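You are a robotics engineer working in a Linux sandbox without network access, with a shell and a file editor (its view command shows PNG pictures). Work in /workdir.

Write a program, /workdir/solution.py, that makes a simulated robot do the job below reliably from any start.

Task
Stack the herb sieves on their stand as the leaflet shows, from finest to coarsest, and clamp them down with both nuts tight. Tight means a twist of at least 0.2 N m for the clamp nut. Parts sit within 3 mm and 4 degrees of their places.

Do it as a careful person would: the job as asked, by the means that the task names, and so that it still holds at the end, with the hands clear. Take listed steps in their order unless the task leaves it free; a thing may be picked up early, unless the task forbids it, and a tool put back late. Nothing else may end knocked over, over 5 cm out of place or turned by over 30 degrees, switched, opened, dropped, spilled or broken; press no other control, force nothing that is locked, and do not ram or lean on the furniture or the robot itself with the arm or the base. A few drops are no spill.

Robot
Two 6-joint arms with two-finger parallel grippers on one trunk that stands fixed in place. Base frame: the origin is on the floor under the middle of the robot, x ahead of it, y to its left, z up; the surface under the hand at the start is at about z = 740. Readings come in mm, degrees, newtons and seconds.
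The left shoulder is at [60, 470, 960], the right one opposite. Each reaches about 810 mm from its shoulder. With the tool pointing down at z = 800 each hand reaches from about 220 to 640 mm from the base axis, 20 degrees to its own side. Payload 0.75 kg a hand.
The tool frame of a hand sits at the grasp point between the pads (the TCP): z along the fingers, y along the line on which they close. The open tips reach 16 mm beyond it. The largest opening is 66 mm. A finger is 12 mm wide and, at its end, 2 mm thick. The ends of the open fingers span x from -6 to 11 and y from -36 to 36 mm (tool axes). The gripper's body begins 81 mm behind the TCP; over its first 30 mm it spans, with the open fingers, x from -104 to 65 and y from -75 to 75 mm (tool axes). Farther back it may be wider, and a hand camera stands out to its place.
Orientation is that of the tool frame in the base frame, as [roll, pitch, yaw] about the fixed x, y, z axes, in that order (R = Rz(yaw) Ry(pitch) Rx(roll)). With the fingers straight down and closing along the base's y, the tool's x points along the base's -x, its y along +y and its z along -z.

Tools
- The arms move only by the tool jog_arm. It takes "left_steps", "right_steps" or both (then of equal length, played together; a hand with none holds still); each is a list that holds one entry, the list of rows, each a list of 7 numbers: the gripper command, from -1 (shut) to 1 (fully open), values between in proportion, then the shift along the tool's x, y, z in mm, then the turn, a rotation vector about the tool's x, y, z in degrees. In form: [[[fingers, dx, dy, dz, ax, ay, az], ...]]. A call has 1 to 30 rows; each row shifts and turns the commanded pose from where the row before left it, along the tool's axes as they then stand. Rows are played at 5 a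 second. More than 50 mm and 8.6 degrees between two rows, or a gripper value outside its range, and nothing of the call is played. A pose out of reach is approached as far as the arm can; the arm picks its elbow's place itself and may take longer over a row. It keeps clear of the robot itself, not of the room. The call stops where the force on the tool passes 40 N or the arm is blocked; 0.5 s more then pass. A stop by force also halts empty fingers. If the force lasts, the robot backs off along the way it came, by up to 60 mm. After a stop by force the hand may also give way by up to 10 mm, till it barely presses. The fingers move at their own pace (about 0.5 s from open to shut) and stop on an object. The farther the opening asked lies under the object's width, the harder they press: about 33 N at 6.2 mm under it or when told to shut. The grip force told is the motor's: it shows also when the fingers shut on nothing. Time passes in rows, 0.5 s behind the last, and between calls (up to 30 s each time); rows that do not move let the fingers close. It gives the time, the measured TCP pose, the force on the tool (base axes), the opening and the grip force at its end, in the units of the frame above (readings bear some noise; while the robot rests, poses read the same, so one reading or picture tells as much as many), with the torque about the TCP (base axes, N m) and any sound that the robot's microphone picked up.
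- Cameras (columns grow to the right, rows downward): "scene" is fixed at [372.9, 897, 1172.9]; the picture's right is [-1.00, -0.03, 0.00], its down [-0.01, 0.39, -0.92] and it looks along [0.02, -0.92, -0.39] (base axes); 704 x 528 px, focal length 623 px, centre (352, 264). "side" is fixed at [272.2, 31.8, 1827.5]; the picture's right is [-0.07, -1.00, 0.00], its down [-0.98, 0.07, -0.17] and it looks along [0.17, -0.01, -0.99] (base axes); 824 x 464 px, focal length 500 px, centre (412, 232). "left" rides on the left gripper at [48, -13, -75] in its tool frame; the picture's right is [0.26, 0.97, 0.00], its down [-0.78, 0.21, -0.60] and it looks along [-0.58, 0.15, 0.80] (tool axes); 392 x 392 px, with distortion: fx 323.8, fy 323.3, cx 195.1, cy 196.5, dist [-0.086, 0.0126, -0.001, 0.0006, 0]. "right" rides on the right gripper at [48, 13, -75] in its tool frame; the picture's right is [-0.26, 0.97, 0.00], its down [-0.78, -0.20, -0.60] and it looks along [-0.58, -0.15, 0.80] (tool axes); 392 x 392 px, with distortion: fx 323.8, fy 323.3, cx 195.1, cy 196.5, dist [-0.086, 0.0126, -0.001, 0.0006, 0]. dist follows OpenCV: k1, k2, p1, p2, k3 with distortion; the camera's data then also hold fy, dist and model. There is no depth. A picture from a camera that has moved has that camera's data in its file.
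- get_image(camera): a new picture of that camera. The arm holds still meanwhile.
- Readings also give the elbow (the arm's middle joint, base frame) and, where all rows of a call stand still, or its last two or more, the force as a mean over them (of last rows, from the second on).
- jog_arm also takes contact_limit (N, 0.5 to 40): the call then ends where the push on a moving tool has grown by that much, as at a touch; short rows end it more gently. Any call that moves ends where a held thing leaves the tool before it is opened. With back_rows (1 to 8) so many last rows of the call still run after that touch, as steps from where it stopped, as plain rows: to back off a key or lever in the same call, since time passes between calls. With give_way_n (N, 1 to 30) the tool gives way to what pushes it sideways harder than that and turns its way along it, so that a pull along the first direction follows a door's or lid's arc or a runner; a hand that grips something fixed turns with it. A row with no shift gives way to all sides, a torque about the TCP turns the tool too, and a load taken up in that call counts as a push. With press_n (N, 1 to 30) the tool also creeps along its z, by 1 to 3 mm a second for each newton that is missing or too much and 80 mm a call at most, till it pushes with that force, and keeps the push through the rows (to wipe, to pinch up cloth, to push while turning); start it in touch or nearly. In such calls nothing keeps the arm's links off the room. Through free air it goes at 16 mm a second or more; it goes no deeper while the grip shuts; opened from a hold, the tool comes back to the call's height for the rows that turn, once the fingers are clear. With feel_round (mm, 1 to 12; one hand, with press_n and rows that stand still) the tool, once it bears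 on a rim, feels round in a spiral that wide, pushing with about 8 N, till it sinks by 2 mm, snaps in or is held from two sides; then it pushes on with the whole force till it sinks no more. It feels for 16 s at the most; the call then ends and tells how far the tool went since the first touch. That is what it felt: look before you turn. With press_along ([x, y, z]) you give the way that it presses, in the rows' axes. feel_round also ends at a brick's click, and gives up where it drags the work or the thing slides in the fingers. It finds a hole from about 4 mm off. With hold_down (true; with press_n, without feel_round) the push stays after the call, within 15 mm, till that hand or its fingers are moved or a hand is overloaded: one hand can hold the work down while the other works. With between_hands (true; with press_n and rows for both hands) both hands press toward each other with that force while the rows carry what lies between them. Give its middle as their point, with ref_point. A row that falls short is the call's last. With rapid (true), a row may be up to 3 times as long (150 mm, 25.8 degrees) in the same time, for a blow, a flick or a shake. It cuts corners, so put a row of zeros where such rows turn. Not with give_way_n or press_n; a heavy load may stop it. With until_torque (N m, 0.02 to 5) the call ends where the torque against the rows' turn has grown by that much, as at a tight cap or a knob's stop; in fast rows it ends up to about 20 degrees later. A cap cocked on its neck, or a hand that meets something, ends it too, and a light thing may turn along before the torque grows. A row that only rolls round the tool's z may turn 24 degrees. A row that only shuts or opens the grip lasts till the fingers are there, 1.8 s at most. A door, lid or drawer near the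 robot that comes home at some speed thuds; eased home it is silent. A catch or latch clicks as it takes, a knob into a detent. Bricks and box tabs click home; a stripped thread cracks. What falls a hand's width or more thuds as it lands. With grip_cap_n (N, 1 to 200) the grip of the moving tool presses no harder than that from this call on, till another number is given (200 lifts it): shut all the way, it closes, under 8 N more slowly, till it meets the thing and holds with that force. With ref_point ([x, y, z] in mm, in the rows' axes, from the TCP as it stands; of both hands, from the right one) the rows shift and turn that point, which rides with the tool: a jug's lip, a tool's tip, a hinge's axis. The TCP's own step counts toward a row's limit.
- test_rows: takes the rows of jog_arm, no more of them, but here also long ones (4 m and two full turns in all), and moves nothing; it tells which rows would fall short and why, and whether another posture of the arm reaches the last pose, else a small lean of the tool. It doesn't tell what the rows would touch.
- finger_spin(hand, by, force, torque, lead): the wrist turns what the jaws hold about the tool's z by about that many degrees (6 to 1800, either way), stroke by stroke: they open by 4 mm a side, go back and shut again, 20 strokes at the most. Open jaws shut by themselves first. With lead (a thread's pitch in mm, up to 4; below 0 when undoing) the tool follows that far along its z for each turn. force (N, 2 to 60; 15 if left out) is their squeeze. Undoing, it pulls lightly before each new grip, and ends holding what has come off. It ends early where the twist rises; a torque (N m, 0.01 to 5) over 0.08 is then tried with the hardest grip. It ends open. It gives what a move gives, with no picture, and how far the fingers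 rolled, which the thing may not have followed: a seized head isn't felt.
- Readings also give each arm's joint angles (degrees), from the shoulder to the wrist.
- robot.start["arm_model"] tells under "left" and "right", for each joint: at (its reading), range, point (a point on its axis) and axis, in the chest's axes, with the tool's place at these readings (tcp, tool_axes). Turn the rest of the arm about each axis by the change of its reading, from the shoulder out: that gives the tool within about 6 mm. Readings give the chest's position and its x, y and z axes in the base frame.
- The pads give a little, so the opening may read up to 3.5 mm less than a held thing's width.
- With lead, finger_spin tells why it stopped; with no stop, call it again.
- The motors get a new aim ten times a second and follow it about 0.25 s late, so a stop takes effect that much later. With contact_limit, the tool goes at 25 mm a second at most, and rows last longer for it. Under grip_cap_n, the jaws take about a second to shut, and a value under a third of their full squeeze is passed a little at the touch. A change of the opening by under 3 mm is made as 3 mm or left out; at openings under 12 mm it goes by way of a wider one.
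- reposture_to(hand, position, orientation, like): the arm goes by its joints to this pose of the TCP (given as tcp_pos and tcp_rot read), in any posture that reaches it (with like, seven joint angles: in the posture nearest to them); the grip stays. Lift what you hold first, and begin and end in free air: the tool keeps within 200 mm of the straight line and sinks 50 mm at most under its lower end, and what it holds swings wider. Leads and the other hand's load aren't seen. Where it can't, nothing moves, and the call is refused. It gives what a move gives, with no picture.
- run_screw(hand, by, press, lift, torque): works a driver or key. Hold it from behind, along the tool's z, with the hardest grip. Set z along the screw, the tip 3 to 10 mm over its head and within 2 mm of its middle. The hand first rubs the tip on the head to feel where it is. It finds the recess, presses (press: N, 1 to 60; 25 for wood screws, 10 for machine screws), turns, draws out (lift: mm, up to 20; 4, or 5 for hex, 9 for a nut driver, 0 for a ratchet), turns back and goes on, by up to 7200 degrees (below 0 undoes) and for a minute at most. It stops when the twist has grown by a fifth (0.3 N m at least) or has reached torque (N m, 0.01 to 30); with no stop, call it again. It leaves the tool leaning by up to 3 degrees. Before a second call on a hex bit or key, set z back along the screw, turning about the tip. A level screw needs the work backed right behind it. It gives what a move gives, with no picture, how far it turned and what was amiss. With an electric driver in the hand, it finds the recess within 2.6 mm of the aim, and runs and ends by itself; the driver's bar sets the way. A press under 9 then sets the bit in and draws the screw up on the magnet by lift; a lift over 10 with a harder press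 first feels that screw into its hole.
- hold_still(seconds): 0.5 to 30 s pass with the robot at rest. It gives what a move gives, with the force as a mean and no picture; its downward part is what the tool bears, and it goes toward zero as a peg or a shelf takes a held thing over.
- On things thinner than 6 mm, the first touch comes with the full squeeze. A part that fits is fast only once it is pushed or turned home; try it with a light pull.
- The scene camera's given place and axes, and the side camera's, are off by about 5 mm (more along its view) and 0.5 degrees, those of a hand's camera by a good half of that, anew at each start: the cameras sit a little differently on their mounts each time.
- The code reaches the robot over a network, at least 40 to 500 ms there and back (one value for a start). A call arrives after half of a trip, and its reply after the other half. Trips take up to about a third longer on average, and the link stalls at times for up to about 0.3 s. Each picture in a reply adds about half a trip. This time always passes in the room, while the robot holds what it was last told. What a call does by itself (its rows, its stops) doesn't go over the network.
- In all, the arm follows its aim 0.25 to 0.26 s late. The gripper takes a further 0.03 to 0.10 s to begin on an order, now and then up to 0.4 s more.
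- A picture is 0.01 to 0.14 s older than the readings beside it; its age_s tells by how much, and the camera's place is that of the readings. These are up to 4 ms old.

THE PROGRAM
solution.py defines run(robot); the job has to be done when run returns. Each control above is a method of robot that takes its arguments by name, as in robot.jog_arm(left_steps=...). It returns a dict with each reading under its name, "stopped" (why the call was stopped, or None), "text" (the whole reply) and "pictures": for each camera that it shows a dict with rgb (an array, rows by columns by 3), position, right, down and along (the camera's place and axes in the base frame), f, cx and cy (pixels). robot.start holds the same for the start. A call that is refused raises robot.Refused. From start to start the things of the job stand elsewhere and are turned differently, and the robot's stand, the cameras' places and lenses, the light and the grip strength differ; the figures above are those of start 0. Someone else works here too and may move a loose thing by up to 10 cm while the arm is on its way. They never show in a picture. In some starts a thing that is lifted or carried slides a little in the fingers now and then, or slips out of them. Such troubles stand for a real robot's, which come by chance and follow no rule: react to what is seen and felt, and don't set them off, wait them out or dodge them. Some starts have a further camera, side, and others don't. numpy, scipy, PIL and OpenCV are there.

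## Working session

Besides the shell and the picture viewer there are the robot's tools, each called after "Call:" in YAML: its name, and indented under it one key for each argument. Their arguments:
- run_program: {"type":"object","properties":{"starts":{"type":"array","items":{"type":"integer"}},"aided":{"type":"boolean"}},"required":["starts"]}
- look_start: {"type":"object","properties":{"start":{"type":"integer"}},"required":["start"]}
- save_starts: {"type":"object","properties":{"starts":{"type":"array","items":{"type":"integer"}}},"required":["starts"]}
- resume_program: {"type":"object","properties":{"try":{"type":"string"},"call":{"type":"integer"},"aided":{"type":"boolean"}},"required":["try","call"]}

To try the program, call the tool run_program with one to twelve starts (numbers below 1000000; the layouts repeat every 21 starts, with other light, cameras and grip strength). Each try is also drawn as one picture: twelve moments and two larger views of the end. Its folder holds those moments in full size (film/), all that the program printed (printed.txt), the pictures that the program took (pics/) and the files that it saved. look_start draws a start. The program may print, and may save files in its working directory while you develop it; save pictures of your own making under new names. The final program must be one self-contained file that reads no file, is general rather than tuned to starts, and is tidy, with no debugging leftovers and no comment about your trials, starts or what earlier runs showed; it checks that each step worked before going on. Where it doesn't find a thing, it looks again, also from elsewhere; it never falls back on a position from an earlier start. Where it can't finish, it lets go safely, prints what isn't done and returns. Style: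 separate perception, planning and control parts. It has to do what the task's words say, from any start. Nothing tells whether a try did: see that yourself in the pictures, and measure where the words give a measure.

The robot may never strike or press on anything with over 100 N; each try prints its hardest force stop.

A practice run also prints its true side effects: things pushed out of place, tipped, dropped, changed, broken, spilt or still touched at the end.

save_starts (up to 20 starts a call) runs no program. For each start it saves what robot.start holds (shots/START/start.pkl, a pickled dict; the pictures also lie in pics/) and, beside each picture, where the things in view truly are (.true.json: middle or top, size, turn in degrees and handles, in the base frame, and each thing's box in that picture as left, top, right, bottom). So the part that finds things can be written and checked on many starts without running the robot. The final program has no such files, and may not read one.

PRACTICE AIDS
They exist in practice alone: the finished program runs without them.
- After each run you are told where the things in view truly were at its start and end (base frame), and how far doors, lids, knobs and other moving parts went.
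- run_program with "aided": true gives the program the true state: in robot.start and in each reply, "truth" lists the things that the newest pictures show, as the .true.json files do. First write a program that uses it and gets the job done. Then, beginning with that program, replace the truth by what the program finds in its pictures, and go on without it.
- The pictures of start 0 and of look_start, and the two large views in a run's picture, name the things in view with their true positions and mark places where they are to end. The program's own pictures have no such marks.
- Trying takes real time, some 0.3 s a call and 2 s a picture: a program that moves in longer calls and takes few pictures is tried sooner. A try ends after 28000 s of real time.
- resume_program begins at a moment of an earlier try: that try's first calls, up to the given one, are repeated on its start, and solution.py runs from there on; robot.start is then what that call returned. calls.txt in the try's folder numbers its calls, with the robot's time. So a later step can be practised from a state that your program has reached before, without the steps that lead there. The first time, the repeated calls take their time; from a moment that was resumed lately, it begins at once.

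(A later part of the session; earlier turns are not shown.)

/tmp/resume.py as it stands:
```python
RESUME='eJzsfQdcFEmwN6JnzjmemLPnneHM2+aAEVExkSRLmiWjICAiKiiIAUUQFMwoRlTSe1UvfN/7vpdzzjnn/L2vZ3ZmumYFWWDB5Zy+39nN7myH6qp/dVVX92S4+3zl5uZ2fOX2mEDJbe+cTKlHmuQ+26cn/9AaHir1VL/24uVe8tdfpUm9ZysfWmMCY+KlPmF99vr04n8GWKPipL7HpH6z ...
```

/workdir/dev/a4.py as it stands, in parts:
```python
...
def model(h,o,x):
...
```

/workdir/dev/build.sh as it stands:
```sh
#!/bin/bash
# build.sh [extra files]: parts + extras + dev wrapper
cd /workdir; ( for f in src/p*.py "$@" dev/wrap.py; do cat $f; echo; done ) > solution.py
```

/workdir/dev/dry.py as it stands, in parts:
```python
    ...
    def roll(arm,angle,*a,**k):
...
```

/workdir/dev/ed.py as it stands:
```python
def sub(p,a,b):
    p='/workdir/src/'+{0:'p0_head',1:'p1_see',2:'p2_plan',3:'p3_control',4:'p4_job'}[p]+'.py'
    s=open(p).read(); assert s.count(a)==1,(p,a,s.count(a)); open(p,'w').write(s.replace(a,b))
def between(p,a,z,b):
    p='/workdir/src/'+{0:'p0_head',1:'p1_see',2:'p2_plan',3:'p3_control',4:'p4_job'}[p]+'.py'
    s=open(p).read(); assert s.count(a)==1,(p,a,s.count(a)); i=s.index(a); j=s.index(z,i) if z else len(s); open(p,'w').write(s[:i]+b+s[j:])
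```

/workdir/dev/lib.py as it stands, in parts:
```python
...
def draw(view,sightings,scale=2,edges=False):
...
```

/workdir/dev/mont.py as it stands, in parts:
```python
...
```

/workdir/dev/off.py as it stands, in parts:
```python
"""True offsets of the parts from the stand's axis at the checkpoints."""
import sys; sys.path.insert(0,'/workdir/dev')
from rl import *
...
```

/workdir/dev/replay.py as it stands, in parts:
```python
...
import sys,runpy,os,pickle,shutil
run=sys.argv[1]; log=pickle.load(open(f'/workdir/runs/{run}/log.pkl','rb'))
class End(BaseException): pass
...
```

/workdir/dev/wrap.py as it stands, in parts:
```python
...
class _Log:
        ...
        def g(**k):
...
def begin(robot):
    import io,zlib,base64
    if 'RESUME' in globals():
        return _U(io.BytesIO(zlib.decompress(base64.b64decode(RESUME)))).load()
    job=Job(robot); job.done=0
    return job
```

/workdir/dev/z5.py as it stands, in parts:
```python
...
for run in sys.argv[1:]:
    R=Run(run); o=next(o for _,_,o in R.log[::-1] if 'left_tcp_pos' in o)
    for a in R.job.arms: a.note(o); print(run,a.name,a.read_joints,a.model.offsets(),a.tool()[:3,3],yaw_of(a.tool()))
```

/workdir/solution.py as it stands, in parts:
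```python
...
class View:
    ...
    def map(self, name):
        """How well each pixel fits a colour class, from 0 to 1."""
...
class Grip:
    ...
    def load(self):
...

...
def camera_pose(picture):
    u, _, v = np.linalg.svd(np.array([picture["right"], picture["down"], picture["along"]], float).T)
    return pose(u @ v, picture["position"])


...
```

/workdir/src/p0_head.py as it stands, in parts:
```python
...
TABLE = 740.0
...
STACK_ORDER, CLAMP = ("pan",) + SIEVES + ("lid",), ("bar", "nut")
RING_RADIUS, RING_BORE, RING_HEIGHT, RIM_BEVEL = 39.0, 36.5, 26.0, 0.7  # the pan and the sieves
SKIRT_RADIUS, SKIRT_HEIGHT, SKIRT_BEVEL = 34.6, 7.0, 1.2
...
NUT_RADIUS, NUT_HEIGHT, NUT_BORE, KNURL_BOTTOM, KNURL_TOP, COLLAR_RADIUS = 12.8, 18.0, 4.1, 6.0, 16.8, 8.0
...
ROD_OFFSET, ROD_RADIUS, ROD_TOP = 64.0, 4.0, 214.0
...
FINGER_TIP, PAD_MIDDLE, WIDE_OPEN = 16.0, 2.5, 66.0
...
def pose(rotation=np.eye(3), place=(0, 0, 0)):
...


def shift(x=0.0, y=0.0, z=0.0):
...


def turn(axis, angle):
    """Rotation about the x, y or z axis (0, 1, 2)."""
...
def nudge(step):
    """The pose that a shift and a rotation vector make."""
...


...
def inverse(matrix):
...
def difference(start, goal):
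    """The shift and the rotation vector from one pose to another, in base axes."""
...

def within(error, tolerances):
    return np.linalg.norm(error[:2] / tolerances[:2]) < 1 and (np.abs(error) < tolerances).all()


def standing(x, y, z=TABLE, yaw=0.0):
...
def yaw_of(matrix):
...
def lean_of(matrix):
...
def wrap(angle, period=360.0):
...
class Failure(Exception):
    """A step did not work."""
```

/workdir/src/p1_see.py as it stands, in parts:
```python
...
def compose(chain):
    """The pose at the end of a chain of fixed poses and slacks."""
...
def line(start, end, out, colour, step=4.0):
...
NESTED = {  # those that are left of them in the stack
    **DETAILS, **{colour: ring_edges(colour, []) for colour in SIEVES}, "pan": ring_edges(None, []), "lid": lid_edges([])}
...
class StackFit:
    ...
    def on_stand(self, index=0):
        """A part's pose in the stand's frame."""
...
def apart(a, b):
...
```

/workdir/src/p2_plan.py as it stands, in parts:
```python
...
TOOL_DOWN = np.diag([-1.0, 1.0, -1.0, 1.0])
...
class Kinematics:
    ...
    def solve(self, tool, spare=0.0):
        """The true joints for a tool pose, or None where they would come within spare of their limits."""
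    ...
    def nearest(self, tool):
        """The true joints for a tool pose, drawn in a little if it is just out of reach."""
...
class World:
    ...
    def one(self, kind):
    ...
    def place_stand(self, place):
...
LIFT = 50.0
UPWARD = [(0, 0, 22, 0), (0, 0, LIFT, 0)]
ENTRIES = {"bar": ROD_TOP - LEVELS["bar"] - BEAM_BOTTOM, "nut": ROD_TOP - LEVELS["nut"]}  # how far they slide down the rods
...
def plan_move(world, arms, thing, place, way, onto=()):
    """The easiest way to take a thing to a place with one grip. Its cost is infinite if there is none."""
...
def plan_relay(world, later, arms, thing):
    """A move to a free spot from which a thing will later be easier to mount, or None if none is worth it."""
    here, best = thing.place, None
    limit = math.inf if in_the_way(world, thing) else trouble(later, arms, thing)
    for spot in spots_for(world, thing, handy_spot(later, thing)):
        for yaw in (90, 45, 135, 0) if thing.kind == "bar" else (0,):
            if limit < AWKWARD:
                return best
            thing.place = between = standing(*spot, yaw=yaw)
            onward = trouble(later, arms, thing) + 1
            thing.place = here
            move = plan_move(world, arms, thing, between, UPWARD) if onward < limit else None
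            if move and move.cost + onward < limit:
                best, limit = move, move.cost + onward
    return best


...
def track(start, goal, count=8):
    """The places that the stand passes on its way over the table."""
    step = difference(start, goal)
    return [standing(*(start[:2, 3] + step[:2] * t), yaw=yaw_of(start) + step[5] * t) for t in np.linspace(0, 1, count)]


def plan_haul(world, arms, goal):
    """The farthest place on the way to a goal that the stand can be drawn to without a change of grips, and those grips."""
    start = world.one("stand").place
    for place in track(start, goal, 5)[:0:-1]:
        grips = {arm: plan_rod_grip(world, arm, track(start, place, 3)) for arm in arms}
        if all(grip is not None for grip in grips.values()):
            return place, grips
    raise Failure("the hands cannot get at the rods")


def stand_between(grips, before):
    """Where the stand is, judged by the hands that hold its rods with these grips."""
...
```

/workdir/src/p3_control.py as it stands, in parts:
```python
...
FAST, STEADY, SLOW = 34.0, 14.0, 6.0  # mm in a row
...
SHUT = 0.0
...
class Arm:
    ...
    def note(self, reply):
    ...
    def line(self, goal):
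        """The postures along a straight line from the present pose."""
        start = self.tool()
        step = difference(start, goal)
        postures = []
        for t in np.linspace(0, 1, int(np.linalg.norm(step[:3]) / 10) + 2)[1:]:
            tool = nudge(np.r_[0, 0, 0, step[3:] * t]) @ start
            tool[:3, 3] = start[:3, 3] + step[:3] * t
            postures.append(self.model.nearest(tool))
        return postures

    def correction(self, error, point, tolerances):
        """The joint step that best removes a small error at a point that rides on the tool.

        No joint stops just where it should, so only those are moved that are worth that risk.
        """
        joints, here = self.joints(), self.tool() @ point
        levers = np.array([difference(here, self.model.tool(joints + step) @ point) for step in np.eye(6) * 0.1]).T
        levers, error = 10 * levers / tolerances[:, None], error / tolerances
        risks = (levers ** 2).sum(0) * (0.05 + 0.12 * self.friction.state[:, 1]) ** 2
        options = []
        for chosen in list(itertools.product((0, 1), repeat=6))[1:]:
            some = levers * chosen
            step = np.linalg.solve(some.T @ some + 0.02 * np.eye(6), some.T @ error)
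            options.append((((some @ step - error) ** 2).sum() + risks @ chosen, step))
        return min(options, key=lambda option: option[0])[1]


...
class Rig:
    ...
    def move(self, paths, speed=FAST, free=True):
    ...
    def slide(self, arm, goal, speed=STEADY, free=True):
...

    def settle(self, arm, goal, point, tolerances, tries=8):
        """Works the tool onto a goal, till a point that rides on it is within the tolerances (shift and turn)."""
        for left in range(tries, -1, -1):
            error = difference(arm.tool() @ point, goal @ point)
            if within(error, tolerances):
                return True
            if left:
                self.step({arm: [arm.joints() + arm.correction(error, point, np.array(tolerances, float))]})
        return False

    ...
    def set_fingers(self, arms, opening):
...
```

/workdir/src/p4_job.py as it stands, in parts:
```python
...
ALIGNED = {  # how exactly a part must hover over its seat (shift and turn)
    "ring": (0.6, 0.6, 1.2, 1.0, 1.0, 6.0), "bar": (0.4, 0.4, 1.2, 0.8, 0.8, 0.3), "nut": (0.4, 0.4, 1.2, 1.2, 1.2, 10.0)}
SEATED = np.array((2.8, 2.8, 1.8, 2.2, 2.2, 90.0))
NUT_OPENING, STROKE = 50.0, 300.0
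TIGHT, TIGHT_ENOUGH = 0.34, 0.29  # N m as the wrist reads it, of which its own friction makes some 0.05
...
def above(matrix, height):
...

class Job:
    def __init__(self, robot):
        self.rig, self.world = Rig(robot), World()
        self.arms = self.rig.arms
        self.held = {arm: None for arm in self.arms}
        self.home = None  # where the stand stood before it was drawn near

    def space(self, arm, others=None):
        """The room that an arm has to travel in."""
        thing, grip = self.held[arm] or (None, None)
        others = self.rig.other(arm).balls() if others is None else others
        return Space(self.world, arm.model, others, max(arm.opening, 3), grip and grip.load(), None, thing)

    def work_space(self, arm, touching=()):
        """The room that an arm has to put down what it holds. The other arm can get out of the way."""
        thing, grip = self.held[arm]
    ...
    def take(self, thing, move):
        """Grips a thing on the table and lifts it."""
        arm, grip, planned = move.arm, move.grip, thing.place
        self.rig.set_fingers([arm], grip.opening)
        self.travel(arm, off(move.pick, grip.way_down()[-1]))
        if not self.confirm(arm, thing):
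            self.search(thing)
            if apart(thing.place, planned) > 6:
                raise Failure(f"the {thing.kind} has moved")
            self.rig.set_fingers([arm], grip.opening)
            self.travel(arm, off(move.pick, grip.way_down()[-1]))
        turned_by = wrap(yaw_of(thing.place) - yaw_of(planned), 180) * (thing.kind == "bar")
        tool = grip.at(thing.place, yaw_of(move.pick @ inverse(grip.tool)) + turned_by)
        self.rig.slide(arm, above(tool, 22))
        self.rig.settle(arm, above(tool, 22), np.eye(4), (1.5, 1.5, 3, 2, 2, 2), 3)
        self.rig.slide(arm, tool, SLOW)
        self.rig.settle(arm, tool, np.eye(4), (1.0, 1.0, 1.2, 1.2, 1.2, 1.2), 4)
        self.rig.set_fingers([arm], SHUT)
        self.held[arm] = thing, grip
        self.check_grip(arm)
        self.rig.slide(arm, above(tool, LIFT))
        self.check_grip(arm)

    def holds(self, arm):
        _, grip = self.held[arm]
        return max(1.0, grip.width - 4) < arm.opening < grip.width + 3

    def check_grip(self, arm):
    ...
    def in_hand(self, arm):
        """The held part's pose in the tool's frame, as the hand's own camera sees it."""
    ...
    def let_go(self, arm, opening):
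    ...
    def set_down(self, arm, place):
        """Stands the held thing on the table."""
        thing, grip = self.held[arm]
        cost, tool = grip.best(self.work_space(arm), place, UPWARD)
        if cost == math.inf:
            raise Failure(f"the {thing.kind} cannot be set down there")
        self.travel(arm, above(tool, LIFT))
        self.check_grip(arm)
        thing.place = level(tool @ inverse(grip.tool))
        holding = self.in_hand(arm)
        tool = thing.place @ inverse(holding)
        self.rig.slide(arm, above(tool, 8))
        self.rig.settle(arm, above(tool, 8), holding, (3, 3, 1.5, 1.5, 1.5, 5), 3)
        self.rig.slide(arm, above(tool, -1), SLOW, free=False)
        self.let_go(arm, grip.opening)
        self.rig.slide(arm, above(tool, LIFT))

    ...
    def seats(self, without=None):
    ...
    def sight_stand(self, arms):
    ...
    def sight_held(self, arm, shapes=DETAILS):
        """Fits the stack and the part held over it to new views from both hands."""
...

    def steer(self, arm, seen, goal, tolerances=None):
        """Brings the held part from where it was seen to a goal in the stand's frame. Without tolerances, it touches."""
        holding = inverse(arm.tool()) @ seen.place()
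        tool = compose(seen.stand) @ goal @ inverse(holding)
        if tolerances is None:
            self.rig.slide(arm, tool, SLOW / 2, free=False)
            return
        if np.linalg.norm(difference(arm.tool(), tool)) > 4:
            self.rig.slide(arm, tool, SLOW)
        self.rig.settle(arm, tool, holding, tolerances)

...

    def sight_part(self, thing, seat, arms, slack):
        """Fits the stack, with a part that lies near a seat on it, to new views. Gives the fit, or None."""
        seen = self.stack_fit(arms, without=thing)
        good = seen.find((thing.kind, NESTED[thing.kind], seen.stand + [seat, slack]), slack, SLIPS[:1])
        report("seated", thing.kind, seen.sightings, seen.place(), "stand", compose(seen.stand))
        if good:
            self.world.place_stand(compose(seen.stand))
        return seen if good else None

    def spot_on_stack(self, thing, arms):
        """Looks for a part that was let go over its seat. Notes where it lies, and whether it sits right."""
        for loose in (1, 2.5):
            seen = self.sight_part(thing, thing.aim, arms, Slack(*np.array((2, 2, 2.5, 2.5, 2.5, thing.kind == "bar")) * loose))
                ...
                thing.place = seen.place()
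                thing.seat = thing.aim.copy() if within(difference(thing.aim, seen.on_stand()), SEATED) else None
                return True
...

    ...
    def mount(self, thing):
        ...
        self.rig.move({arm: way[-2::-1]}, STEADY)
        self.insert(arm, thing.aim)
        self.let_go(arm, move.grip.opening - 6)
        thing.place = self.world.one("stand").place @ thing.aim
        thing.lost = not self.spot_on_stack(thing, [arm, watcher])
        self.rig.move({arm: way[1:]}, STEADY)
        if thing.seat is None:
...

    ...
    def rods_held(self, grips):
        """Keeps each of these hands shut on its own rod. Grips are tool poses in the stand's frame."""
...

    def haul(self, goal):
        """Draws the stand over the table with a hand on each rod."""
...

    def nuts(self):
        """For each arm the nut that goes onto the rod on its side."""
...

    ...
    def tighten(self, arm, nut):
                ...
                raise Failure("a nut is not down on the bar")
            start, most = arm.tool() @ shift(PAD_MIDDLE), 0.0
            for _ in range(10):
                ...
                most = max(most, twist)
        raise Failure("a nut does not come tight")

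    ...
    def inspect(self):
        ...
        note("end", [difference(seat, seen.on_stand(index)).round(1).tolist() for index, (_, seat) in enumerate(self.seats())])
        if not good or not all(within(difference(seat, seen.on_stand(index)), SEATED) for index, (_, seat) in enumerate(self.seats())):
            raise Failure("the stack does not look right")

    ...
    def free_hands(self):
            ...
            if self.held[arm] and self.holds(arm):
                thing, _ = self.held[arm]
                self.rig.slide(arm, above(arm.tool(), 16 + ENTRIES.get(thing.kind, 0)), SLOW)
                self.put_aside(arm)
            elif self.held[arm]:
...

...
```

```bash
cd /workdir && cat > /tmp/e.py <<'E'
import sys; sys.path.insert(0,'/workdir/dev')
from ed import *
sub(3,'''    def settle(self, arm''','''    def stir(self, arm, goal, radius):
        """Sinks to a goal and circles round it ever wider, so that a held part that bears on an edge finds its hole."""
        start, postures = arm.tool(), []
        for t in np.linspace(0, 1, 25)[1:]:
            aside = radius * t * turn(2, 3 * 360 * t)[:3, 0]
            postures.append(arm.model.nearest(shift(*aside) @ between(start, goal, min(1.0, 2.5 * t))))
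        self.step({arm: postures + [arm.model.nearest(goal)]}, free=False)

    def settle(self, arm''')
between(3,"        start = self.tool()\n        step = difference(start, goal)\n","    def correction",'''        start = self.tool()
        count = int(math.dist(start[:3, 3], goal[:3, 3]) / 10) + 2
        return [self.model.nearest(between(start, goal, t)) for t in np.linspace(0, 1, count)[1:]]

''')
sub(0,'''def within(error''','''def between(start, goal, share):
    """The pose a share of the straight way from one pose to another."""
    step = difference(start, goal) * share
    return pose((nudge(step) @ start)[:3, :3], start[:3, 3] + step[:3])


def within(error''')
between(2,"    step = difference(start, goal)\n    return [standing(","\n\ndef plan_haul",'''    return [between(start, goal, t) for t in np.linspace(0, 1, count)]
''')
sub(2,'''            thing.place = between = standing(*spot, yaw=yaw)''','''            thing.place = there = standing(*spot, yaw=yaw)''')
sub(2,'''plan_move(world, arms, thing, between, UPWARD)''','''plan_move(world, arms, thing, there, UPWARD)''')
sub(4,'''SEATED = np.array((2.8, 2.8, 1.8, 2.2, 2.2, 90.0))
''','''HOME = {"ring": 4.5, "bar": 2.4, "nut": 4.0}  # from this height over its seat a part that is let go sinks in by itself
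''')
sub(4,'''class Job:
''','''def highest(kind, place):
    """How high the edge, or the hole, that is least far in stands in a part's pose."""
    if kind == "bar":
        return place[2, 3] + ROD_OFFSET * abs(place[2, 0])
    return place[2, 3] + (NUT_RADIUS if kind == "nut" else RING_RADIUS) * math.sin(math.radians(lean_of(place)))


def sits_right(kind, seat, place):
    return apart(seat, place) < 3.5 and lean_of(place) < 3 and highest(kind, place) < seat[2, 3] + (2.5 if kind == "bar" else 4)


class Job:
''')
between(4,"        self.rig.slide(arm, tool, SLOW)\n        self.rig.settle(arm, tool, np.eye(4), (1.0, 1.0, 1.2","    def holds(",'''        self.grasp(arm, thing, grip, tool)
        self.rig.slide(arm, above(tool, LIFT))
        self.check_grip(arm)

    def grasp(self, arm, thing, grip, tool):
        self.rig.slide(arm, tool, SLOW)
        self.rig.settle(arm, tool, np.eye(4), (1.0, 1.0, 1.2, 1.2, 1.2, 1.2), 4)
        self.rig.set_fingers([arm], SHUT)
        self.held[arm] = thing, grip
        self.check_grip(arm)

''')
sub(4,'''        holding = self.in_hand(arm)
        tool = thing.place @ inverse(holding)
''','''        holding = self.in_hand(arm)
        if arm.model.solve(thing.place @ inverse(holding)) is not None:
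            tool = thing.place @ inverse(holding)
''')
between(4,"    def steer(self, arm, seen","    def sight_part(",'''    def aim_tool(self, arm, seen, goal):
        """The tool's pose that brings the held part, as it was just seen, to a goal in the stand's frame."""
        return compose(seen.stand) @ goal @ inverse(seen.place()) @ arm.tool()

    def steer(self, arm, seen, goal, tolerances):
        tool, holding = self.aim_tool(arm, seen, goal), inverse(arm.tool()) @ seen.place()
        if np.linalg.norm(difference(arm.tool(), tool)) > 4:
            self.rig.slide(arm, tool, SLOW)
        self.rig.settle(arm, tool, holding, tolerances)

    def hover(self, arm, goal, tolerances):
        """Steers the held part till the cameras show it at a goal in the stand's frame."""
        seen = self.sight_held(arm)
        for _ in range(3):
            if within(difference(seen.on_stand(), goal), tolerances * 1.6):
                break
            self.steer(arm, seen, goal, tolerances)
            seen = self.sight_held(arm)
        return seen

    def insert(self, arm, seat):
        """Lowers the held part, which is just over the stack or partly on it, into its seat."""
        kind = self.held[arm][0].kind
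        family = kind if kind in CLAMP else "ring"
        entry, aligned = ENTRIES.get(kind, SKIRT_HEIGHT), np.array(ALIGNED[family])
        seen, depth = self.sight_held(arm), 1.0
        for _ in range(8):
            height, yaw = highest(kind, seen.on_stand()) - seat[2, 3], yaw_of(seen.on_stand())
            goal = seat @ turn(2, yaw - wrap(yaw, 180) * (kind == "bar"))
            note("  in", round(height, 1), difference(goal, seen.on_stand()))
            if kind in STACK_ORDER[1:]:  # it keeps within the ring below, as near to the stand's axis as may be
                goal[:2, 3] = 0.35 * seen.on_stand(1)[:2, 3]
            if height < HOME[family]:
                if family == "ring" and apart(seen.on_stand(), seat) > 1.2:
                    self.steer(arm, seen, above(goal, 1.5), aligned)
                return
            if height > entry - 2.5:
                self.steer(arm, seen, above(goal, entry + 9), aligned * 3)
                seen = self.hover(arm, above(goal, entry + 3), aligned)
                tool = self.aim_tool(arm, seen, above(goal, entry - 7))
            else:
                depth -= 0.7
                tool = self.aim_tool(arm, seen, above(goal, depth))
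            if kind in CLAMP:
                self.rig.stir(arm, tool, 2.5 if kind == "bar" or height > entry - 2.5 else 0.5)
            else:
                self.rig.slide(arm, tool, SLOW / 2, free=False)
            seen = self.sight_held(arm, NESTED)
        raise Failure(f"the {kind} does not go in")

''')
sub(4,'''thing.aim.copy() if within(difference(thing.aim, seen.on_stand()), SEATED) else None''','''thing.aim.copy() if sits_right(thing.kind, thing.aim, seen.on_stand()) else None''')
between(4,"        self.insert(arm, thing.aim)\n","        self.rig.move({arm: way[1:]}",'''        for left in (2, 1, 0):
            self.insert(arm, thing.aim)
            tool = arm.tool()
            self.let_go(arm, move.grip.opening - 6)
            thing.place = self.world.one("stand").place @ thing.aim
            thing.lost = not self.spot_on_stack(thing, [arm, watcher])
            if not left or thing.lost or thing.seat is not None or thing.kind != "bar":
                break
            self.grasp(arm, thing, move.grip, tool)
''')
between(4,"    def haul(self, goal):","    def nuts(self)",'''    def draw(self, place):
        """Slides the stand, whose rods both hands hold, to a place. The soft arms must aim somewhat beyond it."""
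        stand, beyond = self.world.one("stand"), np.zeros(6)
        grips = {arm: inverse(stand.place) @ arm.tool() for arm in self.arms}
        for _ in range(4):
            aim = standing(*(place[:2, 3] + beyond[:2]), TABLE + 2, yaw_of(place) + beyond[5])
            try:
                self.rig.move({arm: arm.line(aim @ grips[arm]) for arm in self.arms}, SLOW, free=False)
            finally:
                self.world.place_stand(stand_between(grips, stand.place))
            error = difference(stand.place, place)
            note("  draw", error)
            if within(error, np.array((2.5, 2.5, 1, 1, 1, 2))):
                return
            beyond = np.clip(beyond + 0.8 * error, -12, 12)

    def haul(self, goal):
        """Draws the stand over the table with a hand on each rod."""
        stand = self.world.one("stand")
        for done in range(5):
            if within(difference(stand.place, goal), np.array((8, 8, 1, 1, 1, 5)) * max(1, done - 0.5)):
                return
            place, grips = plan_haul(self.world, self.arms, goal)
            note("haul", place[:2, 3], [(int(g[2, 3]), round(lean_of(g @ TOOL_DOWN))) for g in grips.values()])
            with self.rods_held(grips):
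                self.draw(place)
            self.sight_stand(self.arms)
        raise Failure("the stand does not follow the hands")

''')
sub(4,'''all(within(difference(seat, seen.on_stand(index)), SEATED) for index, (_, seat) in enumerate(self.seats()))''','''all(sits_right(kind, seat, seen.on_stand(index)) for index, (kind, seat) in enumerate(self.seats()))''')
sub(4,'''                thing, _ = self.held[arm]
                self.rig.slide(arm, above(arm.tool(), 16 + ENTRIES.get(thing.kind, 0)), SLOW)
''','''                thing, grip = self.held[arm]
                place, clear = arm.tool() @ inverse(grip.tool), TABLE + LIFT
                if apart(place, self.world.one("stand").place) < ROD_OFFSET + NUT_RADIUS:
                    clear = TABLE + thing.aim[2, 3] + ENTRIES.get(thing.kind, SKIRT_HEIGHT) + 16
                self.rig.slide(arm, above(arm.tool(), max(0.0, clear - place[2, 3])), SLOW)
''')
between(4,"            start, most = arm.tool() @ shift(PAD_MIDDLE), 0.0","        raise Failure(\"a nut does not come tight\")",'''            start, twists = arm.tool() @ shift(PAD_MIDDLE), [0.0]
            for _ in range(14):
                twists.append(self.rig.roll(arm, 20 if twists[-1] < 0.13 else 10, 6, PAD_MIDDLE))
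                note("  twist", twists[-1], arm.opening, apart(arm.tool() @ shift(PAD_MIDDLE), start))
                if twists[-1] is None:
                    break
                if np.mean(twists[-2:]) >= (TIGHT if regrips < 5 else TIGHT_ENOUGH):
                    return
                if twists[-1] < max(twists) - 0.12 or apart(arm.tool() @ shift(PAD_MIDDLE), start) > 2.5 or arm.read_joints[5] > 120:
                    break
''')
E
python3 /tmp/e.py; grep -n "between" src/p*.py | cut -c1-140 | head -20; for s in 0 10 16 17 18 19; do echo $s $(ls runs/024_start$s/cp* | sed 's/.*cp0*//; s/.bin//'); done
```

```text
src/p0_head.py:91:def between(start, goal, share):
src/p2_plan.py:13:GAZE = unit(np.array([-0.42, 0.12, 0.9]))  # from the left camera through the gap between the open fingers
src/p2_plan.py:139:        """The tool pose from which the hand's camera sees a point between the fingers."""
src/p2_plan.py:196:def gap_between(balls, others):
src/p2_plan.py:270:            gaps.append(gap_between(balls, self.others) - 15)
src/p2_plan.py:291:        """About how far the hand moves between two postures."""
src/p2_plan.py:382:        if self.kind == "nut" and place[2, 3] > TABLE + BAR_TOP:  # the other hand is to look between the fingers
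src/p2_plan.py:411:    """The steps off its seat that a part passes. The round parts come in between the rods, the others over them."""
src/p2_plan.py:472:    """About where a thing should stand to be mounted: between the arms, or for the clamp beside the stand."""
src/p2_plan.py:530:    return [between(start, goal, t) for t in np.linspace(0, 1, count)]
src/p2_plan.py:543:def stand_between(grips, before):
src/p2_plan.py:550:    """The tool's pose that takes a nut on its rod deep between the fingers, so far along the pads."""
src/p3_control.py:114:        return [self.model.nearest(between(start, goal, t)) for t in np.linspace(0, 1, count)[1:]]
src/p3_control.py:201:            postures.append(arm.model.nearest(shift(*aside) @ between(start, goal, min(1.0, 2.5 * t))))
src/p4_job.py:68:        if gap_between(arm.balls(), balls) < 30 and not on_a_rod:
src/p4_job.py:425:                self.world.place_stand(stand_between(grips, stand.place))
0 45 79 116 149 179 232 270 302 336 378
10 48 87 127 197 247 319 374 407 451 510
16 50 103 138 173 208 243 277 326 366 392 445 530 572 659 772 823 841 849 851
17 50 85 135 175 221 253 293 330 367 404 562 614 670 754 882 933 1205 1214 1216
18 44 109 155 195 258 289 333 369 417 459 562 600 636 714 848 907 957 965 967
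19 47 89 122 156 188 221 254 288 331 373 495 531 571 664 785 822 855 863 865
```

```bash
cd /workdir && cat > dev/resume.sh <<'E'
#!/bin/bash
# resume.sh RUN:CALL ... [extra files]: build with those checkpoints
cd /workdir; python3 - "$@" <<'P'
import sys,pickle,base64,subprocess
R={}
for a in sys.argv[1:]:
    if ':' in a:
        run,c=a.split(':'); log=pickle.load(open(f'runs/{run}/log.pkl','rb'))
        R[log[int(c)][2]['time']]=base64.b64encode(open(f'runs/{run}/cp{int(c):04d}.bin','rb').read()).decode()
open('/tmp/resume.py','w').write('RESUME='+repr(R)+'\n'); print(list(R))
subprocess.run(['dev/build.sh','/tmp/resume.py']+[a for a in sys.argv[1:] if ':' not in a])
P
wc -c solution.py
E
sed -i "s/base64.b64decode(RESUME)/base64.b64decode(RESUME[min(RESUME,key=lambda t:abs(t-robot.start['time']))])/" dev/wrap.py
cat > dev/stop.py <<'E'
_steps=Job.steps
Job.steps=lambda s:_steps(s)[:13]
E
dev/resume.sh 024_start0:378 024_start10:510 024_start17:404 dev/stop.py
```

```text
112185 solution.py
Traceback (most recent call last):
  File "<stdin>", line 6, in <module>
KeyError: 'time'
```

Call:
resume_program:
  try: "024_start0"
  call: 378
  aided: true

```text
start 0: the program ran to its end; ended at 603 s after 0 calls; force stops 0; side effects: none; picture: runs/025_start0/film.png
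truly, at the start (base frame, mm): catch pan middle [496.0, -302.0, 753.0], turned 66.0 degrees; green sieve middle [645.0, 239.0, 753.0], turned 104.0 degrees; red sieve middle [387.0, 265.0, 753.0], turned 95.0 degrees; blue sieve middle [617.0, -189.0, 753.0], turned -161.0 degrees; yellow sieve middle [562.0, 388.0, 753.0], turned -147.0 degrees; purple sieve middle [579.0, 124.0, 753.0], turned -97.0 degrees; orange sieve middle [500.0, -180.0, 753.0], turned -90.0 degrees; sieve lid middle [386.0, -121.0, 753.0], turned 40.0 degrees; clamp bar middle [383.0, 93.0, 755.0], turned -170.0 degrees; clamp nut middle [506.0, 255.0, 749.0], turned -75.0 degrees; clamp nut middle [542.0, -394.0, 749.0], turned -166.0 degrees; sieve stand middle [570.0, -20.0, 847.0], turned -90.0 degrees
truly, at the end (base frame, mm): catch pan middle [374.0, -2.0, 772.0], turned 8.0 degrees; green sieve middle [375.0, -2.0, 791.0], turned 132.0 degrees; red sieve middle [375.0, -1.0, 810.0], turned 8.0 degrees; blue sieve middle [376.0, -2.0, 829.0], turned 145.0 degrees; yellow sieve middle [375.0, -2.0, 848.0], turned 102.0 degrees; purple sieve middle [375.0, -1.0, 867.0], turned -61.0 degrees; orange sieve middle [375.0, -1.0, 886.0], turned -157.0 degrees; sieve lid middle [375.0, -2.0, 905.0], turned -72.0 degrees; clamp bar middle [400.0, 198.0, 755.0], turned 90.0 degrees; clamp nut middle [506.0, 255.0, 749.0], turned -75.0 degrees; clamp nut middle [542.0, -394.0, 749.0], turned -166.0 degrees; sieve stand middle [374.0, -1.0, 847.0], turned -91.0 degrees
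Traceback (most recent call last):
  File "solution.py", line 2200, in run
    try: _run(ROBOT)
         ~~~~^^^^^^^
  File "solution.py", line 2168, in run
    job = begin(robot)
  File "solution.py", line 2248, in begin
    job=Job(robot); job.done=0
  File "solution.py", line 1618, in __init__
    self.rig, self.world = Rig(robot), World()
                           ~~~^^^^^^^
  File "solution.py", line 1508, in __init__
    self.arms = [Arm(name, robot.start) for name in ("left", "right")]
                 ~~~^^^^^^^^^^^^^^^^^^^
  File "solution.py", line 1395, in __init__
    mount = inverse(read_pose(start, name)) @ camera_pose(start["pictures"][name])
                                                          ~~~~~~~~~~~~~~~~~^^^^^^
KeyError: 'left'

calls 0 pics 0 cpu 0
```

Call:
resume_program:
  try: "024_start17"
  call: 404
  aided: true

```text
start 17: the program ran to its end; ended at 668 s after 0 calls; force stops 0; side effects: none; picture: runs/026_start17/film.png
truly, at the start (base frame, mm): catch pan middle [517.0, -334.0, 753.0], turned -136.0 degrees; green sieve middle [354.0, 234.0, 753.0], turned 7.0 degrees; red sieve middle [486.0, 233.0, 753.0], turned -85.0 degrees; blue sieve middle [610.0, -175.0, 753.0], turned -78.0 degrees; yellow sieve middle [612.0, 318.0, 753.0], turned 163.0 degrees; purple sieve middle [654.0, 150.0, 753.0], turned -165.0 degrees; orange sieve middle [313.0, 74.0, 753.0], turned 27.0 degrees; sieve lid middle [389.0, -142.0, 753.0], turned 48.0 degrees; clamp bar middle [431.0, 71.0, 755.0], turned -90.0 degrees; clamp nut middle [379.0, 406.0, 749.0], turned 121.0 degrees; clamp nut middle [368.0, -353.0, 749.0], turned 152.0 degrees; sieve stand middle [520.0, 30.0, 847.0], turned -90.0 degrees
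truly, at the end (base frame, mm): catch pan middle [378.0, -2.0, 772.0], turned -48.0 degrees; green sieve middle [378.0, -3.0, 791.0], turned -69.0 degrees; red sieve middle [378.0, -3.0, 810.0], turned -18.0 degrees; blue sieve middle [378.0, -3.0, 829.0], turned -138.0 degrees; yellow sieve middle [378.0, -3.0, 848.0], turned 113.0 degrees; purple sieve middle [378.0, -3.0, 867.0], turned -148.0 degrees; orange sieve middle [378.0, -3.0, 886.0], turned 116.0 degrees; sieve lid middle [379.0, -3.0, 905.0], turned 104.0 degrees; clamp bar middle [644.0, 413.0, 755.0], turned -1.0 degrees; clamp nut middle [379.0, 406.0, 749.0], turned 121.0 degrees; clamp nut middle [368.0, -353.0, 749.0], turned 152.0 degrees; sieve stand middle [378.0, -2.0, 847.0], turned -92.0 degrees; leaflet middle [807.0, -156.0, 873.0], turned -90.0 degrees
Traceback (most recent call last):
  File "solution.py", line 2200, in run
    try: _run(ROBOT)
         ~~~~^^^^^^^
  File "solution.py", line 2168, in run
    job = begin(robot)
  File "solution.py", line 2248, in begin
    job=Job(robot); job.done=0
  File "solution.py", line 1618, in __init__
    self.rig, self.world = Rig(robot), World()
                           ~~~^^^^^^^
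  File "solution.py", line 1508, in __init__
    self.arms = [Arm(name, robot.start) for name in ("left", "right")]
                 ~~~^^^^^^^^^^^^^^^^^^^
  File "solution.py", line 1395, in __init__
    mount = inverse(read_pose(start, name)) @ camera_pose(start["pictures"][name])
                                                          ~~~~~~~~~~~~~~~~~^^^^^^
KeyError: 'left'

calls 0 pics 0 cpu 0
```

```bash
cd /workdir; for r in runs/025* runs/026*; do echo == $r; grep -E "#|seated" $r/report.txt | grep -v "# cp" | cut -c1-120; done
```

```text
== runs/025_start0
== runs/026_start17grep: runs/025_start0/report.txt: No such file or directory
grep: runs/026_start17/report.txt: No such file or directory
```

```bash
cd /workdir && cat > dev/resume.sh <<'E'
#!/bin/bash
# resume.sh RUN:CALL ... [extra files]: build with those checkpoints
cd /workdir; python3 - "$@" <<'P'
import sys,pickle,base64,subprocess
R={}
def key(o): return tuple(o['left_tcp_pos']) if 'left_tcp_pos' in o else tuple(map(float,list(o['pictures'].values())[0]['position']))
for a in sys.argv[1:]:
    if ':' in a:
        run,c=a.split(':'); log=pickle.load(open(f'runs/{run}/log.pkl','rb'))
        R[key(log[int(c)][2])]=base64.b64encode(open(f'runs/{run}/cp{int(c):04d}.bin','rb').read()).decode()
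open('/tmp/resume.py','w').write('RESUME='+repr(R)+'\n'); print(list(R))
subprocess.run(['dev/build.sh','/tmp/resume.py']+[a for a in sys.argv[1:] if ':' not in a])
P
wc -c solution.py
E
python3 - <<'E'
p='/workdir/dev/wrap.py'; s=open(p).read()
s=s.replace("min(RESUME,key=lambda t:abs(t-robot.start['time']))","min(RESUME,key=lambda t:math.dist(t,robot.start['left_tcp_pos'] if 'left_tcp_pos' in robot.start else list(robot.start['pictures'].values())[0]['position']))")
open(p,'w').write(s)
E
dev/resume.sh 024_start0:378 024_start17:404 dev/stop.py
```

```text
[(364.0, -216.4, 850.6), (379.2, -209.8, 848.3)]
201124 solution.py
```

Call:
resume_program:
  try: "024_start0"
  call: 378
  aided: true

```text
start 0: the program ran to its end; ended at 940 s after 202 calls; force stops 0; side effects: none; picture: runs/027_start0/film.png
truly, at the start (base frame, mm): catch pan middle [496.0, -302.0, 753.0], turned 66.0 degrees; green sieve middle [645.0, 239.0, 753.0], turned 104.0 degrees; red sieve middle [387.0, 265.0, 753.0], turned 95.0 degrees; blue sieve middle [617.0, -189.0, 753.0], turned -161.0 degrees; yellow sieve middle [562.0, 388.0, 753.0], turned -147.0 degrees; purple sieve middle [579.0, 124.0, 753.0], turned -97.0 degrees; orange sieve middle [500.0, -180.0, 753.0], turned -90.0 degrees; sieve lid middle [386.0, -121.0, 753.0], turned 40.0 degrees; clamp bar middle [383.0, 93.0, 755.0], turned -170.0 degrees; clamp nut middle [506.0, 255.0, 749.0], turned -75.0 degrees; clamp nut middle [542.0, -394.0, 749.0], turned -166.0 degrees; sieve stand middle [570.0, -20.0, 847.0], turned -90.0 degrees
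truly, at the end (base frame, mm): catch pan middle [374.0, -2.0, 772.0], turned 8.0 degrees; green sieve middle [375.0, -2.0, 791.0], turned 132.0 degrees; red sieve middle [375.0, -1.0, 810.0], turned 8.0 degrees; blue sieve middle [376.0, -2.0, 829.0], turned 145.0 degrees; yellow sieve middle [375.0, -2.0, 848.0], turned 102.0 degrees; purple sieve middle [375.0, -1.0, 867.0], turned -61.0 degrees; orange sieve middle [375.0, -1.0, 886.0], turned -157.0 degrees; sieve lid middle [375.0, -2.0, 905.0], turned -72.0 degrees; clamp bar middle [351.0, 208.0, 755.0], turned 90.0 degrees; clamp nut middle [506.0, 255.0, 749.0], turned -75.0 degrees; clamp nut middle [542.0, -394.0, 749.0], turned -166.0 degrees
12   ! the bar has moved
23   ! the stand is not in its place
45   ! the stand is not in its place
93   ! the stand is not in its place
141   ! the stand is not in its place
192   ! the stand is not in its place
Stopped because the stand is not in its place. Not done: fit the bar, fit the left nut, fit the right nut.
calls 202 pics 57 cpu 26
```

Call:
resume_program:
  try: "024_start17"
  call: 404
  aided: true

```text
start 17: the program ran to its end; ended at 909 s after 153 calls; force stops 0; side effects: none; picture: runs/028_start17/film.png
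truly, at the start (base frame, mm): catch pan middle [517.0, -334.0, 753.0], turned -136.0 degrees; green sieve middle [354.0, 234.0, 753.0], turned 7.0 degrees; red sieve middle [486.0, 233.0, 753.0], turned -85.0 degrees; blue sieve middle [610.0, -175.0, 753.0], turned -78.0 degrees; yellow sieve middle [612.0, 318.0, 753.0], turned 163.0 degrees; purple sieve middle [654.0, 150.0, 753.0], turned -165.0 degrees; orange sieve middle [313.0, 74.0, 753.0], turned 27.0 degrees; sieve lid middle [389.0, -142.0, 753.0], turned 48.0 degrees; clamp bar middle [431.0, 71.0, 755.0], turned -90.0 degrees; clamp nut middle [379.0, 406.0, 749.0], turned 121.0 degrees; clamp nut middle [368.0, -353.0, 749.0], turned 152.0 degrees; sieve stand middle [520.0, 30.0, 847.0], turned -90.0 degrees
truly, at the end (base frame, mm): catch pan middle [378.0, -2.0, 772.0], turned -48.0 degrees; green sieve middle [378.0, -3.0, 791.0], turned -69.0 degrees; red sieve middle [378.0, -3.0, 810.0], turned -18.0 degrees; blue sieve middle [378.0, -3.0, 829.0], turned -138.0 degrees; yellow sieve middle [378.0, -3.0, 848.0], turned 113.0 degrees; purple sieve middle [378.0, -3.0, 867.0], turned -148.0 degrees; orange sieve middle [378.0, -3.0, 886.0], turned 116.0 degrees; sieve lid middle [379.0, -3.0, 905.0], turned 104.0 degrees; clamp bar middle [378.0, -1.0, 917.0], turned -92.0 degrees; clamp nut middle [380.0, 62.0, 949.0], turned 14.0 degrees; clamp nut middle [375.0, -66.0, 949.0], turned -111.0 degrees; sieve stand middle [378.0, -2.0, 847.0], turned -92.0 degrees
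The sieves are stacked and clamped.
calls 153 pics 62 cpu 26
```

```bash
cd /workdir; for r in runs/027* runs/028*; do echo == $r; grep -E "#|seated" $r/report.txt | grep -v "# cp" | cut -c1-120; done
```

```text
== runs/027_start0
0 # bar left 20 0
12 #   ! the bar has moved
12 # bar left 20 0
23 #   ! the stand is not in its place
34 # bar left 20 0
45 #   ! the stand is not in its place
81 # bar left 20 0
93 #   ! the stand is not in its place
129 # bar left 20 0
141 #   ! the stand is not in its place
177 # bar left 20 0
192 #   ! the stand is not in its place
== runs/028_start17
0 # bar left 20 0
18 #   in 43.0 [ 3.3 -1.1 43.  -0.8 -0.  -0.6]
28 #   in 31.6 [-2.4 -0.7 27.5  0.7  3.8  0.9]
51 #   in 21.2 [ 1.3  2.5 21.1  0.6 -0.1  0.1]
54 #   in 2.8 [-0.9  0.8  0.1  0.4  2.4 -0.5]
57 #   in 1.5 [ 1.  -0.4  1.1 -1.9 -0.3  0.1]
61  seated bar 67/70 all 394/485 rel [ -0.5   0.8 160.9] lean 0.3 | err [-0.4 -0.1 -0.6] tilt 0
62 # nut left 0 0
82 #   in 24.4 [ 0.3  0.3 24.1  0.9  0.9 -0. ]
94 #   in 6.7 [ 0.2  0.6  6.6  0.2 -0.2  0. ]
97 #   in 2.5 [-0.3  0.4  2.2  0.2  1.2  0. ]
101  seated nut 126/138 all 844/1064 rel [  1.1  63.4 200.7] lean 1.3 | err [-0.9 -0.2  0.7] tilt 0
102 # nut right 0 0
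119 #   in 26.1 [ 0.7 -1.4 25.9  0.6 -0.7  0. ]
129 #   in 12.4 [-0.1  0.4 12.1  0.4  1.2 -0. ]
145 #   in 8.8 [ 0.9  1.1  8.7 -0.1  0.4 -0. ]
148 #   in 1.1 [ 1.1  0.2  0.9 -0.5 -0.6 -0. ]
152  seated nut 129/138 all 884/1153 rel [ -2.3 -63.4 200.8] lean 0.7 | err [0.8 0.6 0.8] tilt 0
```

```bash
cd /workdir && head -12 runs/027_start0/report.txt | cut -c1-130; grep -E "held" runs/028_start17/report.txt | head -14 | cut -c1-120; ls runs/027_start0/*stand*; python3 dev/mont.py /tmp/m.png 2 0.8 runs/027_start0/r0023_stand* runs/027_start0/r0045_stand*
```

```text
0 # bar left 20 0
3  confirm bar 0/3 all 0/3 | err [240.  222.    0.5] at [400.0, 198.0, 755.0] tilt 0
12 #   ! the bar has moved
12 # bar left 20 0
15  confirm bar 65/83 all 65/83 | err [ -2.2 -25.2   2.3] at [400.0, 198.0, 755.0] tilt 0
23  stand stand 28/98 all 54/220 | err [8.5 5.1 0.2] at [374.0, -1.0, 847.0] tilt 0
23 #   ! the stand is not in its place
26  hand bar 37/49 all 37/49 | err [ -5.2 -28.1   1.9] at [353.0, 217.0, 806.0] tilt 0
34 # bar left 20 0
37  confirm bar 69/80 all 69/80 | err [ -2.3 -22.4   1.7] at [356.0, 216.0, 755.0] tilt 0
45  stand stand 20/120 all 94/352 | err [-10.3 -17.1   0.1] at [374.0, -1.0, 847.0] tilt 0
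45 #   ! the stand is not in its place
18  held bar 51/51 all 419/503 rel [  0.8   3.2 205. ] lean 0.8 | err [-1.2  0.2 -0.5] tilt 0
21  held bar 51/52 all 413/493 rel [ -0.4   0.3 203.6] lean 0.3 | err [-1.4  0.4 -0.9] tilt 0
25  held bar 51/51 all 424/501 rel [  0.1   0.1 196.7] lean 0.1 | err [-0.8  0.1 -0.8] tilt 0
28  held bar 49/50 all 410/494 rel [  0.4  -2.5 189.5] lean 3.8 | err [-1.3  0.6 -1.1] tilt 4
31  held bar 49/50 all 419/496 rel [  1.    0.1 202.7] lean 0.8 | err [-1.2  0.1 -0.8] tilt 0
36  held bar 49/50 all 415/491 rel [ -0.9   0.2 196.9] lean 0.3 | err [-0.7  0.2 -0.6] tilt 1
45  held bar 51/52 all 416/478 rel [  0.2  -0.7 197. ] lean 0.3 | err [-0.8  0.4 -0.5] tilt 0
48  held bar 49/50 all 414/479 rel [ -0.1  -0.2 196.9] lean 0.2 | err [-1.  -0.2 -0.6] tilt 1
51  held bar 44/50 all 386/473 rel [ -2.6   1.3 183.1] lean 0.6 | err [-1.4  0.3 -1.4] tilt 1
54  held bar 39/40 all 350/450 rel [ -1.   -1.  162.1] lean 2.4 | err [-1.8 -0.3 -0.4] tilt 2
57  held bar 33/43 all 344/446 rel [  0.2   0.9 163.1] lean 2.0 | err [-0.2 -0.1  0.6] tilt 1
82  held nut 86/97 all 704/907 rel [  1.   63.8 224.3] lean 1.3 | err [-0.8  0.1  0.3] tilt 1
84  held nut 87/97 all 699/903 rel [  1.   64.  224.5] lean 1.3 | err [-0.7  0.3  0.5] tilt 1
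87  held nut 86/97 all 692/885 rel [  0.7  63.1 217.2] lean 0.5 | err [-1.3  0.4  0.2] tilt 1
runs/027_start0/r0023_stand_stand.jpg
runs/027_start0/r0045_stand_stand.jpg
runs/027_start0/r0093_stand_stand.jpg
runs/027_start0/r0141_stand_stand.jpg
runs/027_start0/r0192_stand_stand.jpg
```

View /tmp/m.png

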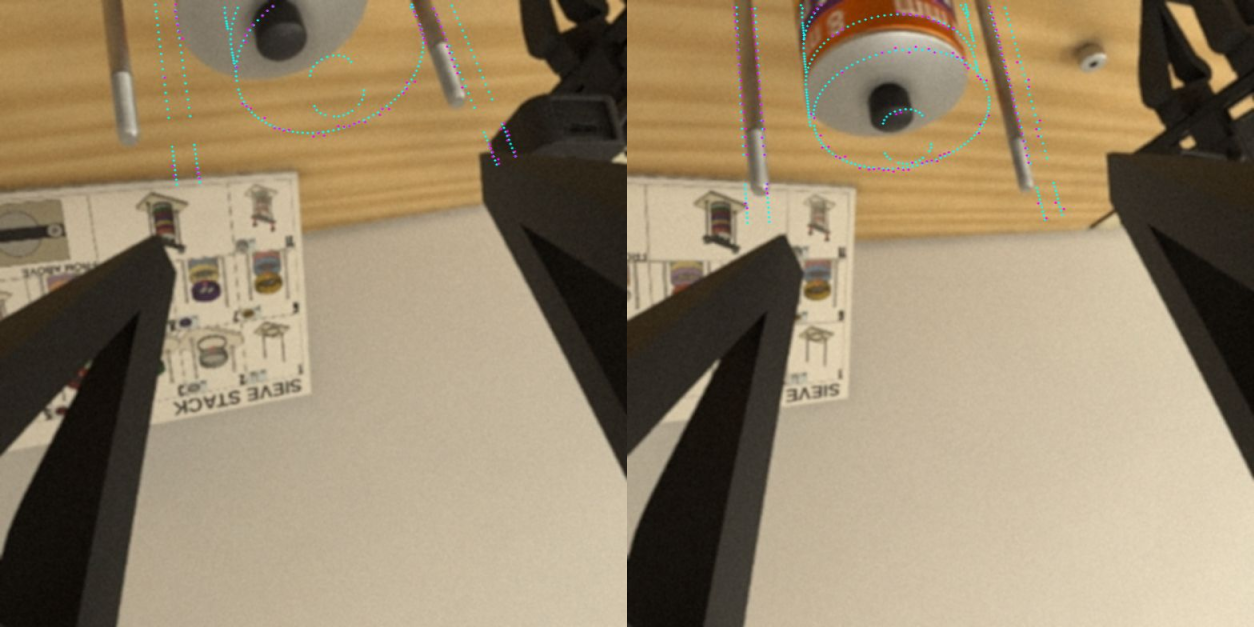

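```bash
cd /workdir && python3 - <<'E'
p='/workdir/dev/resume.sh'; s=open(p).read()
s=s.replace("R[key(log[int(c)][2])]=","R[tuple(next(o for _,_,o in log[int(c)::-1] if 'left_tcp_pos' in o)['left_tcp_pos'])]=")
open(p,'w').write(s)
E
cat dev/h1.py; python3 - <<'E'
import cv2,numpy as np,pickle
im=cv2.imread('/workdir/runs/028_start17/r0025_held_bar.jpg'); print(im.shape)
cv2.imwrite('/tmp/m.png',cv2.resize(np.clip(im.astype(float)*1.5,0,255).astype(np.uint8)[:600],None,fx=1,fy=1))
print(list(pickle.load(open('/workdir/runs/027_start0/log.pkl','rb'))[0][2].keys()))
E
```

```text
"""Offline check of held fits: h1.py RUN [kind] [max]"""
from rl import *
run=sys.argv[1]; R=Run(run); kind=sys.argv[2]
cps=sorted(glob.glob(R.dir+'/cp*.bin')); E=[]; ims=[]
for i,tag,k in R.reports:
    if tag!='held' or k!=kind: continue
    c=[f for f in cps if int(f[-8:-4])<i][-1]; R.job=cp(c); job=R.job
    a,b=R.view(i-1),R.view(i); arm=a.arm; 
    if not job.held[arm]: continue
    thing,grip=job.held[arm]
    views=[a.behind(*b.arm.finger_hulls()),b.behind(*a.arm.finger_hulls())]
    F=StackFit(views,job.world.one('stand').place,[(t.kind,t.seat) for t in job.world.stack()]); sl=Slack(*SLIDE)
    good=F.find((kind,DETAILS[kind],a.hand+[sl,inverse(grip.tool)]),sl,SLIPS)
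    m=mid(kind,F.place()); t=R.true(i,kind,m); ts=R.true(i,'stand')
    e=m-t['centre']-(mid('stand',compose(F.stand))-ts['centre'])
    print(i,good,[f'{s.hits()}/{s.expected}' for s in F.loose],'slack',sl.value.round(1),'err',e.round(1),'lean',round(lean_of(F.place())),t['tilt'])
    E.append(e); ims.append(np.hstack([draw(v,F.sightings,2,True) for v in views])); cv2.imwrite(f'/tmp/h{i}.png',ims[-1])
    if len(E)>=int(sys.argv[3]): break
print(np.mean(E,0),np.std(E,0))
(784, 1568, 3)
['stopped', 'text', 'time', 'left_tcp_pos', 'left_tcp_rot', 'left_contact_force', 'left_wrist_torque', 'left_opening', 'left_gripper_force', 'left_joint angles', 'left_elbow', 'right_tcp_pos', 'right_tcp_rot', 'right_contact_force', 'right_wrist_torque', 'right_opening', 'right_gripper_force', 'right_joint angles', 'right_elbow', 'chest position', 'chest axes', 'taken', 'truth', 'pictures', 'arm_model']
```

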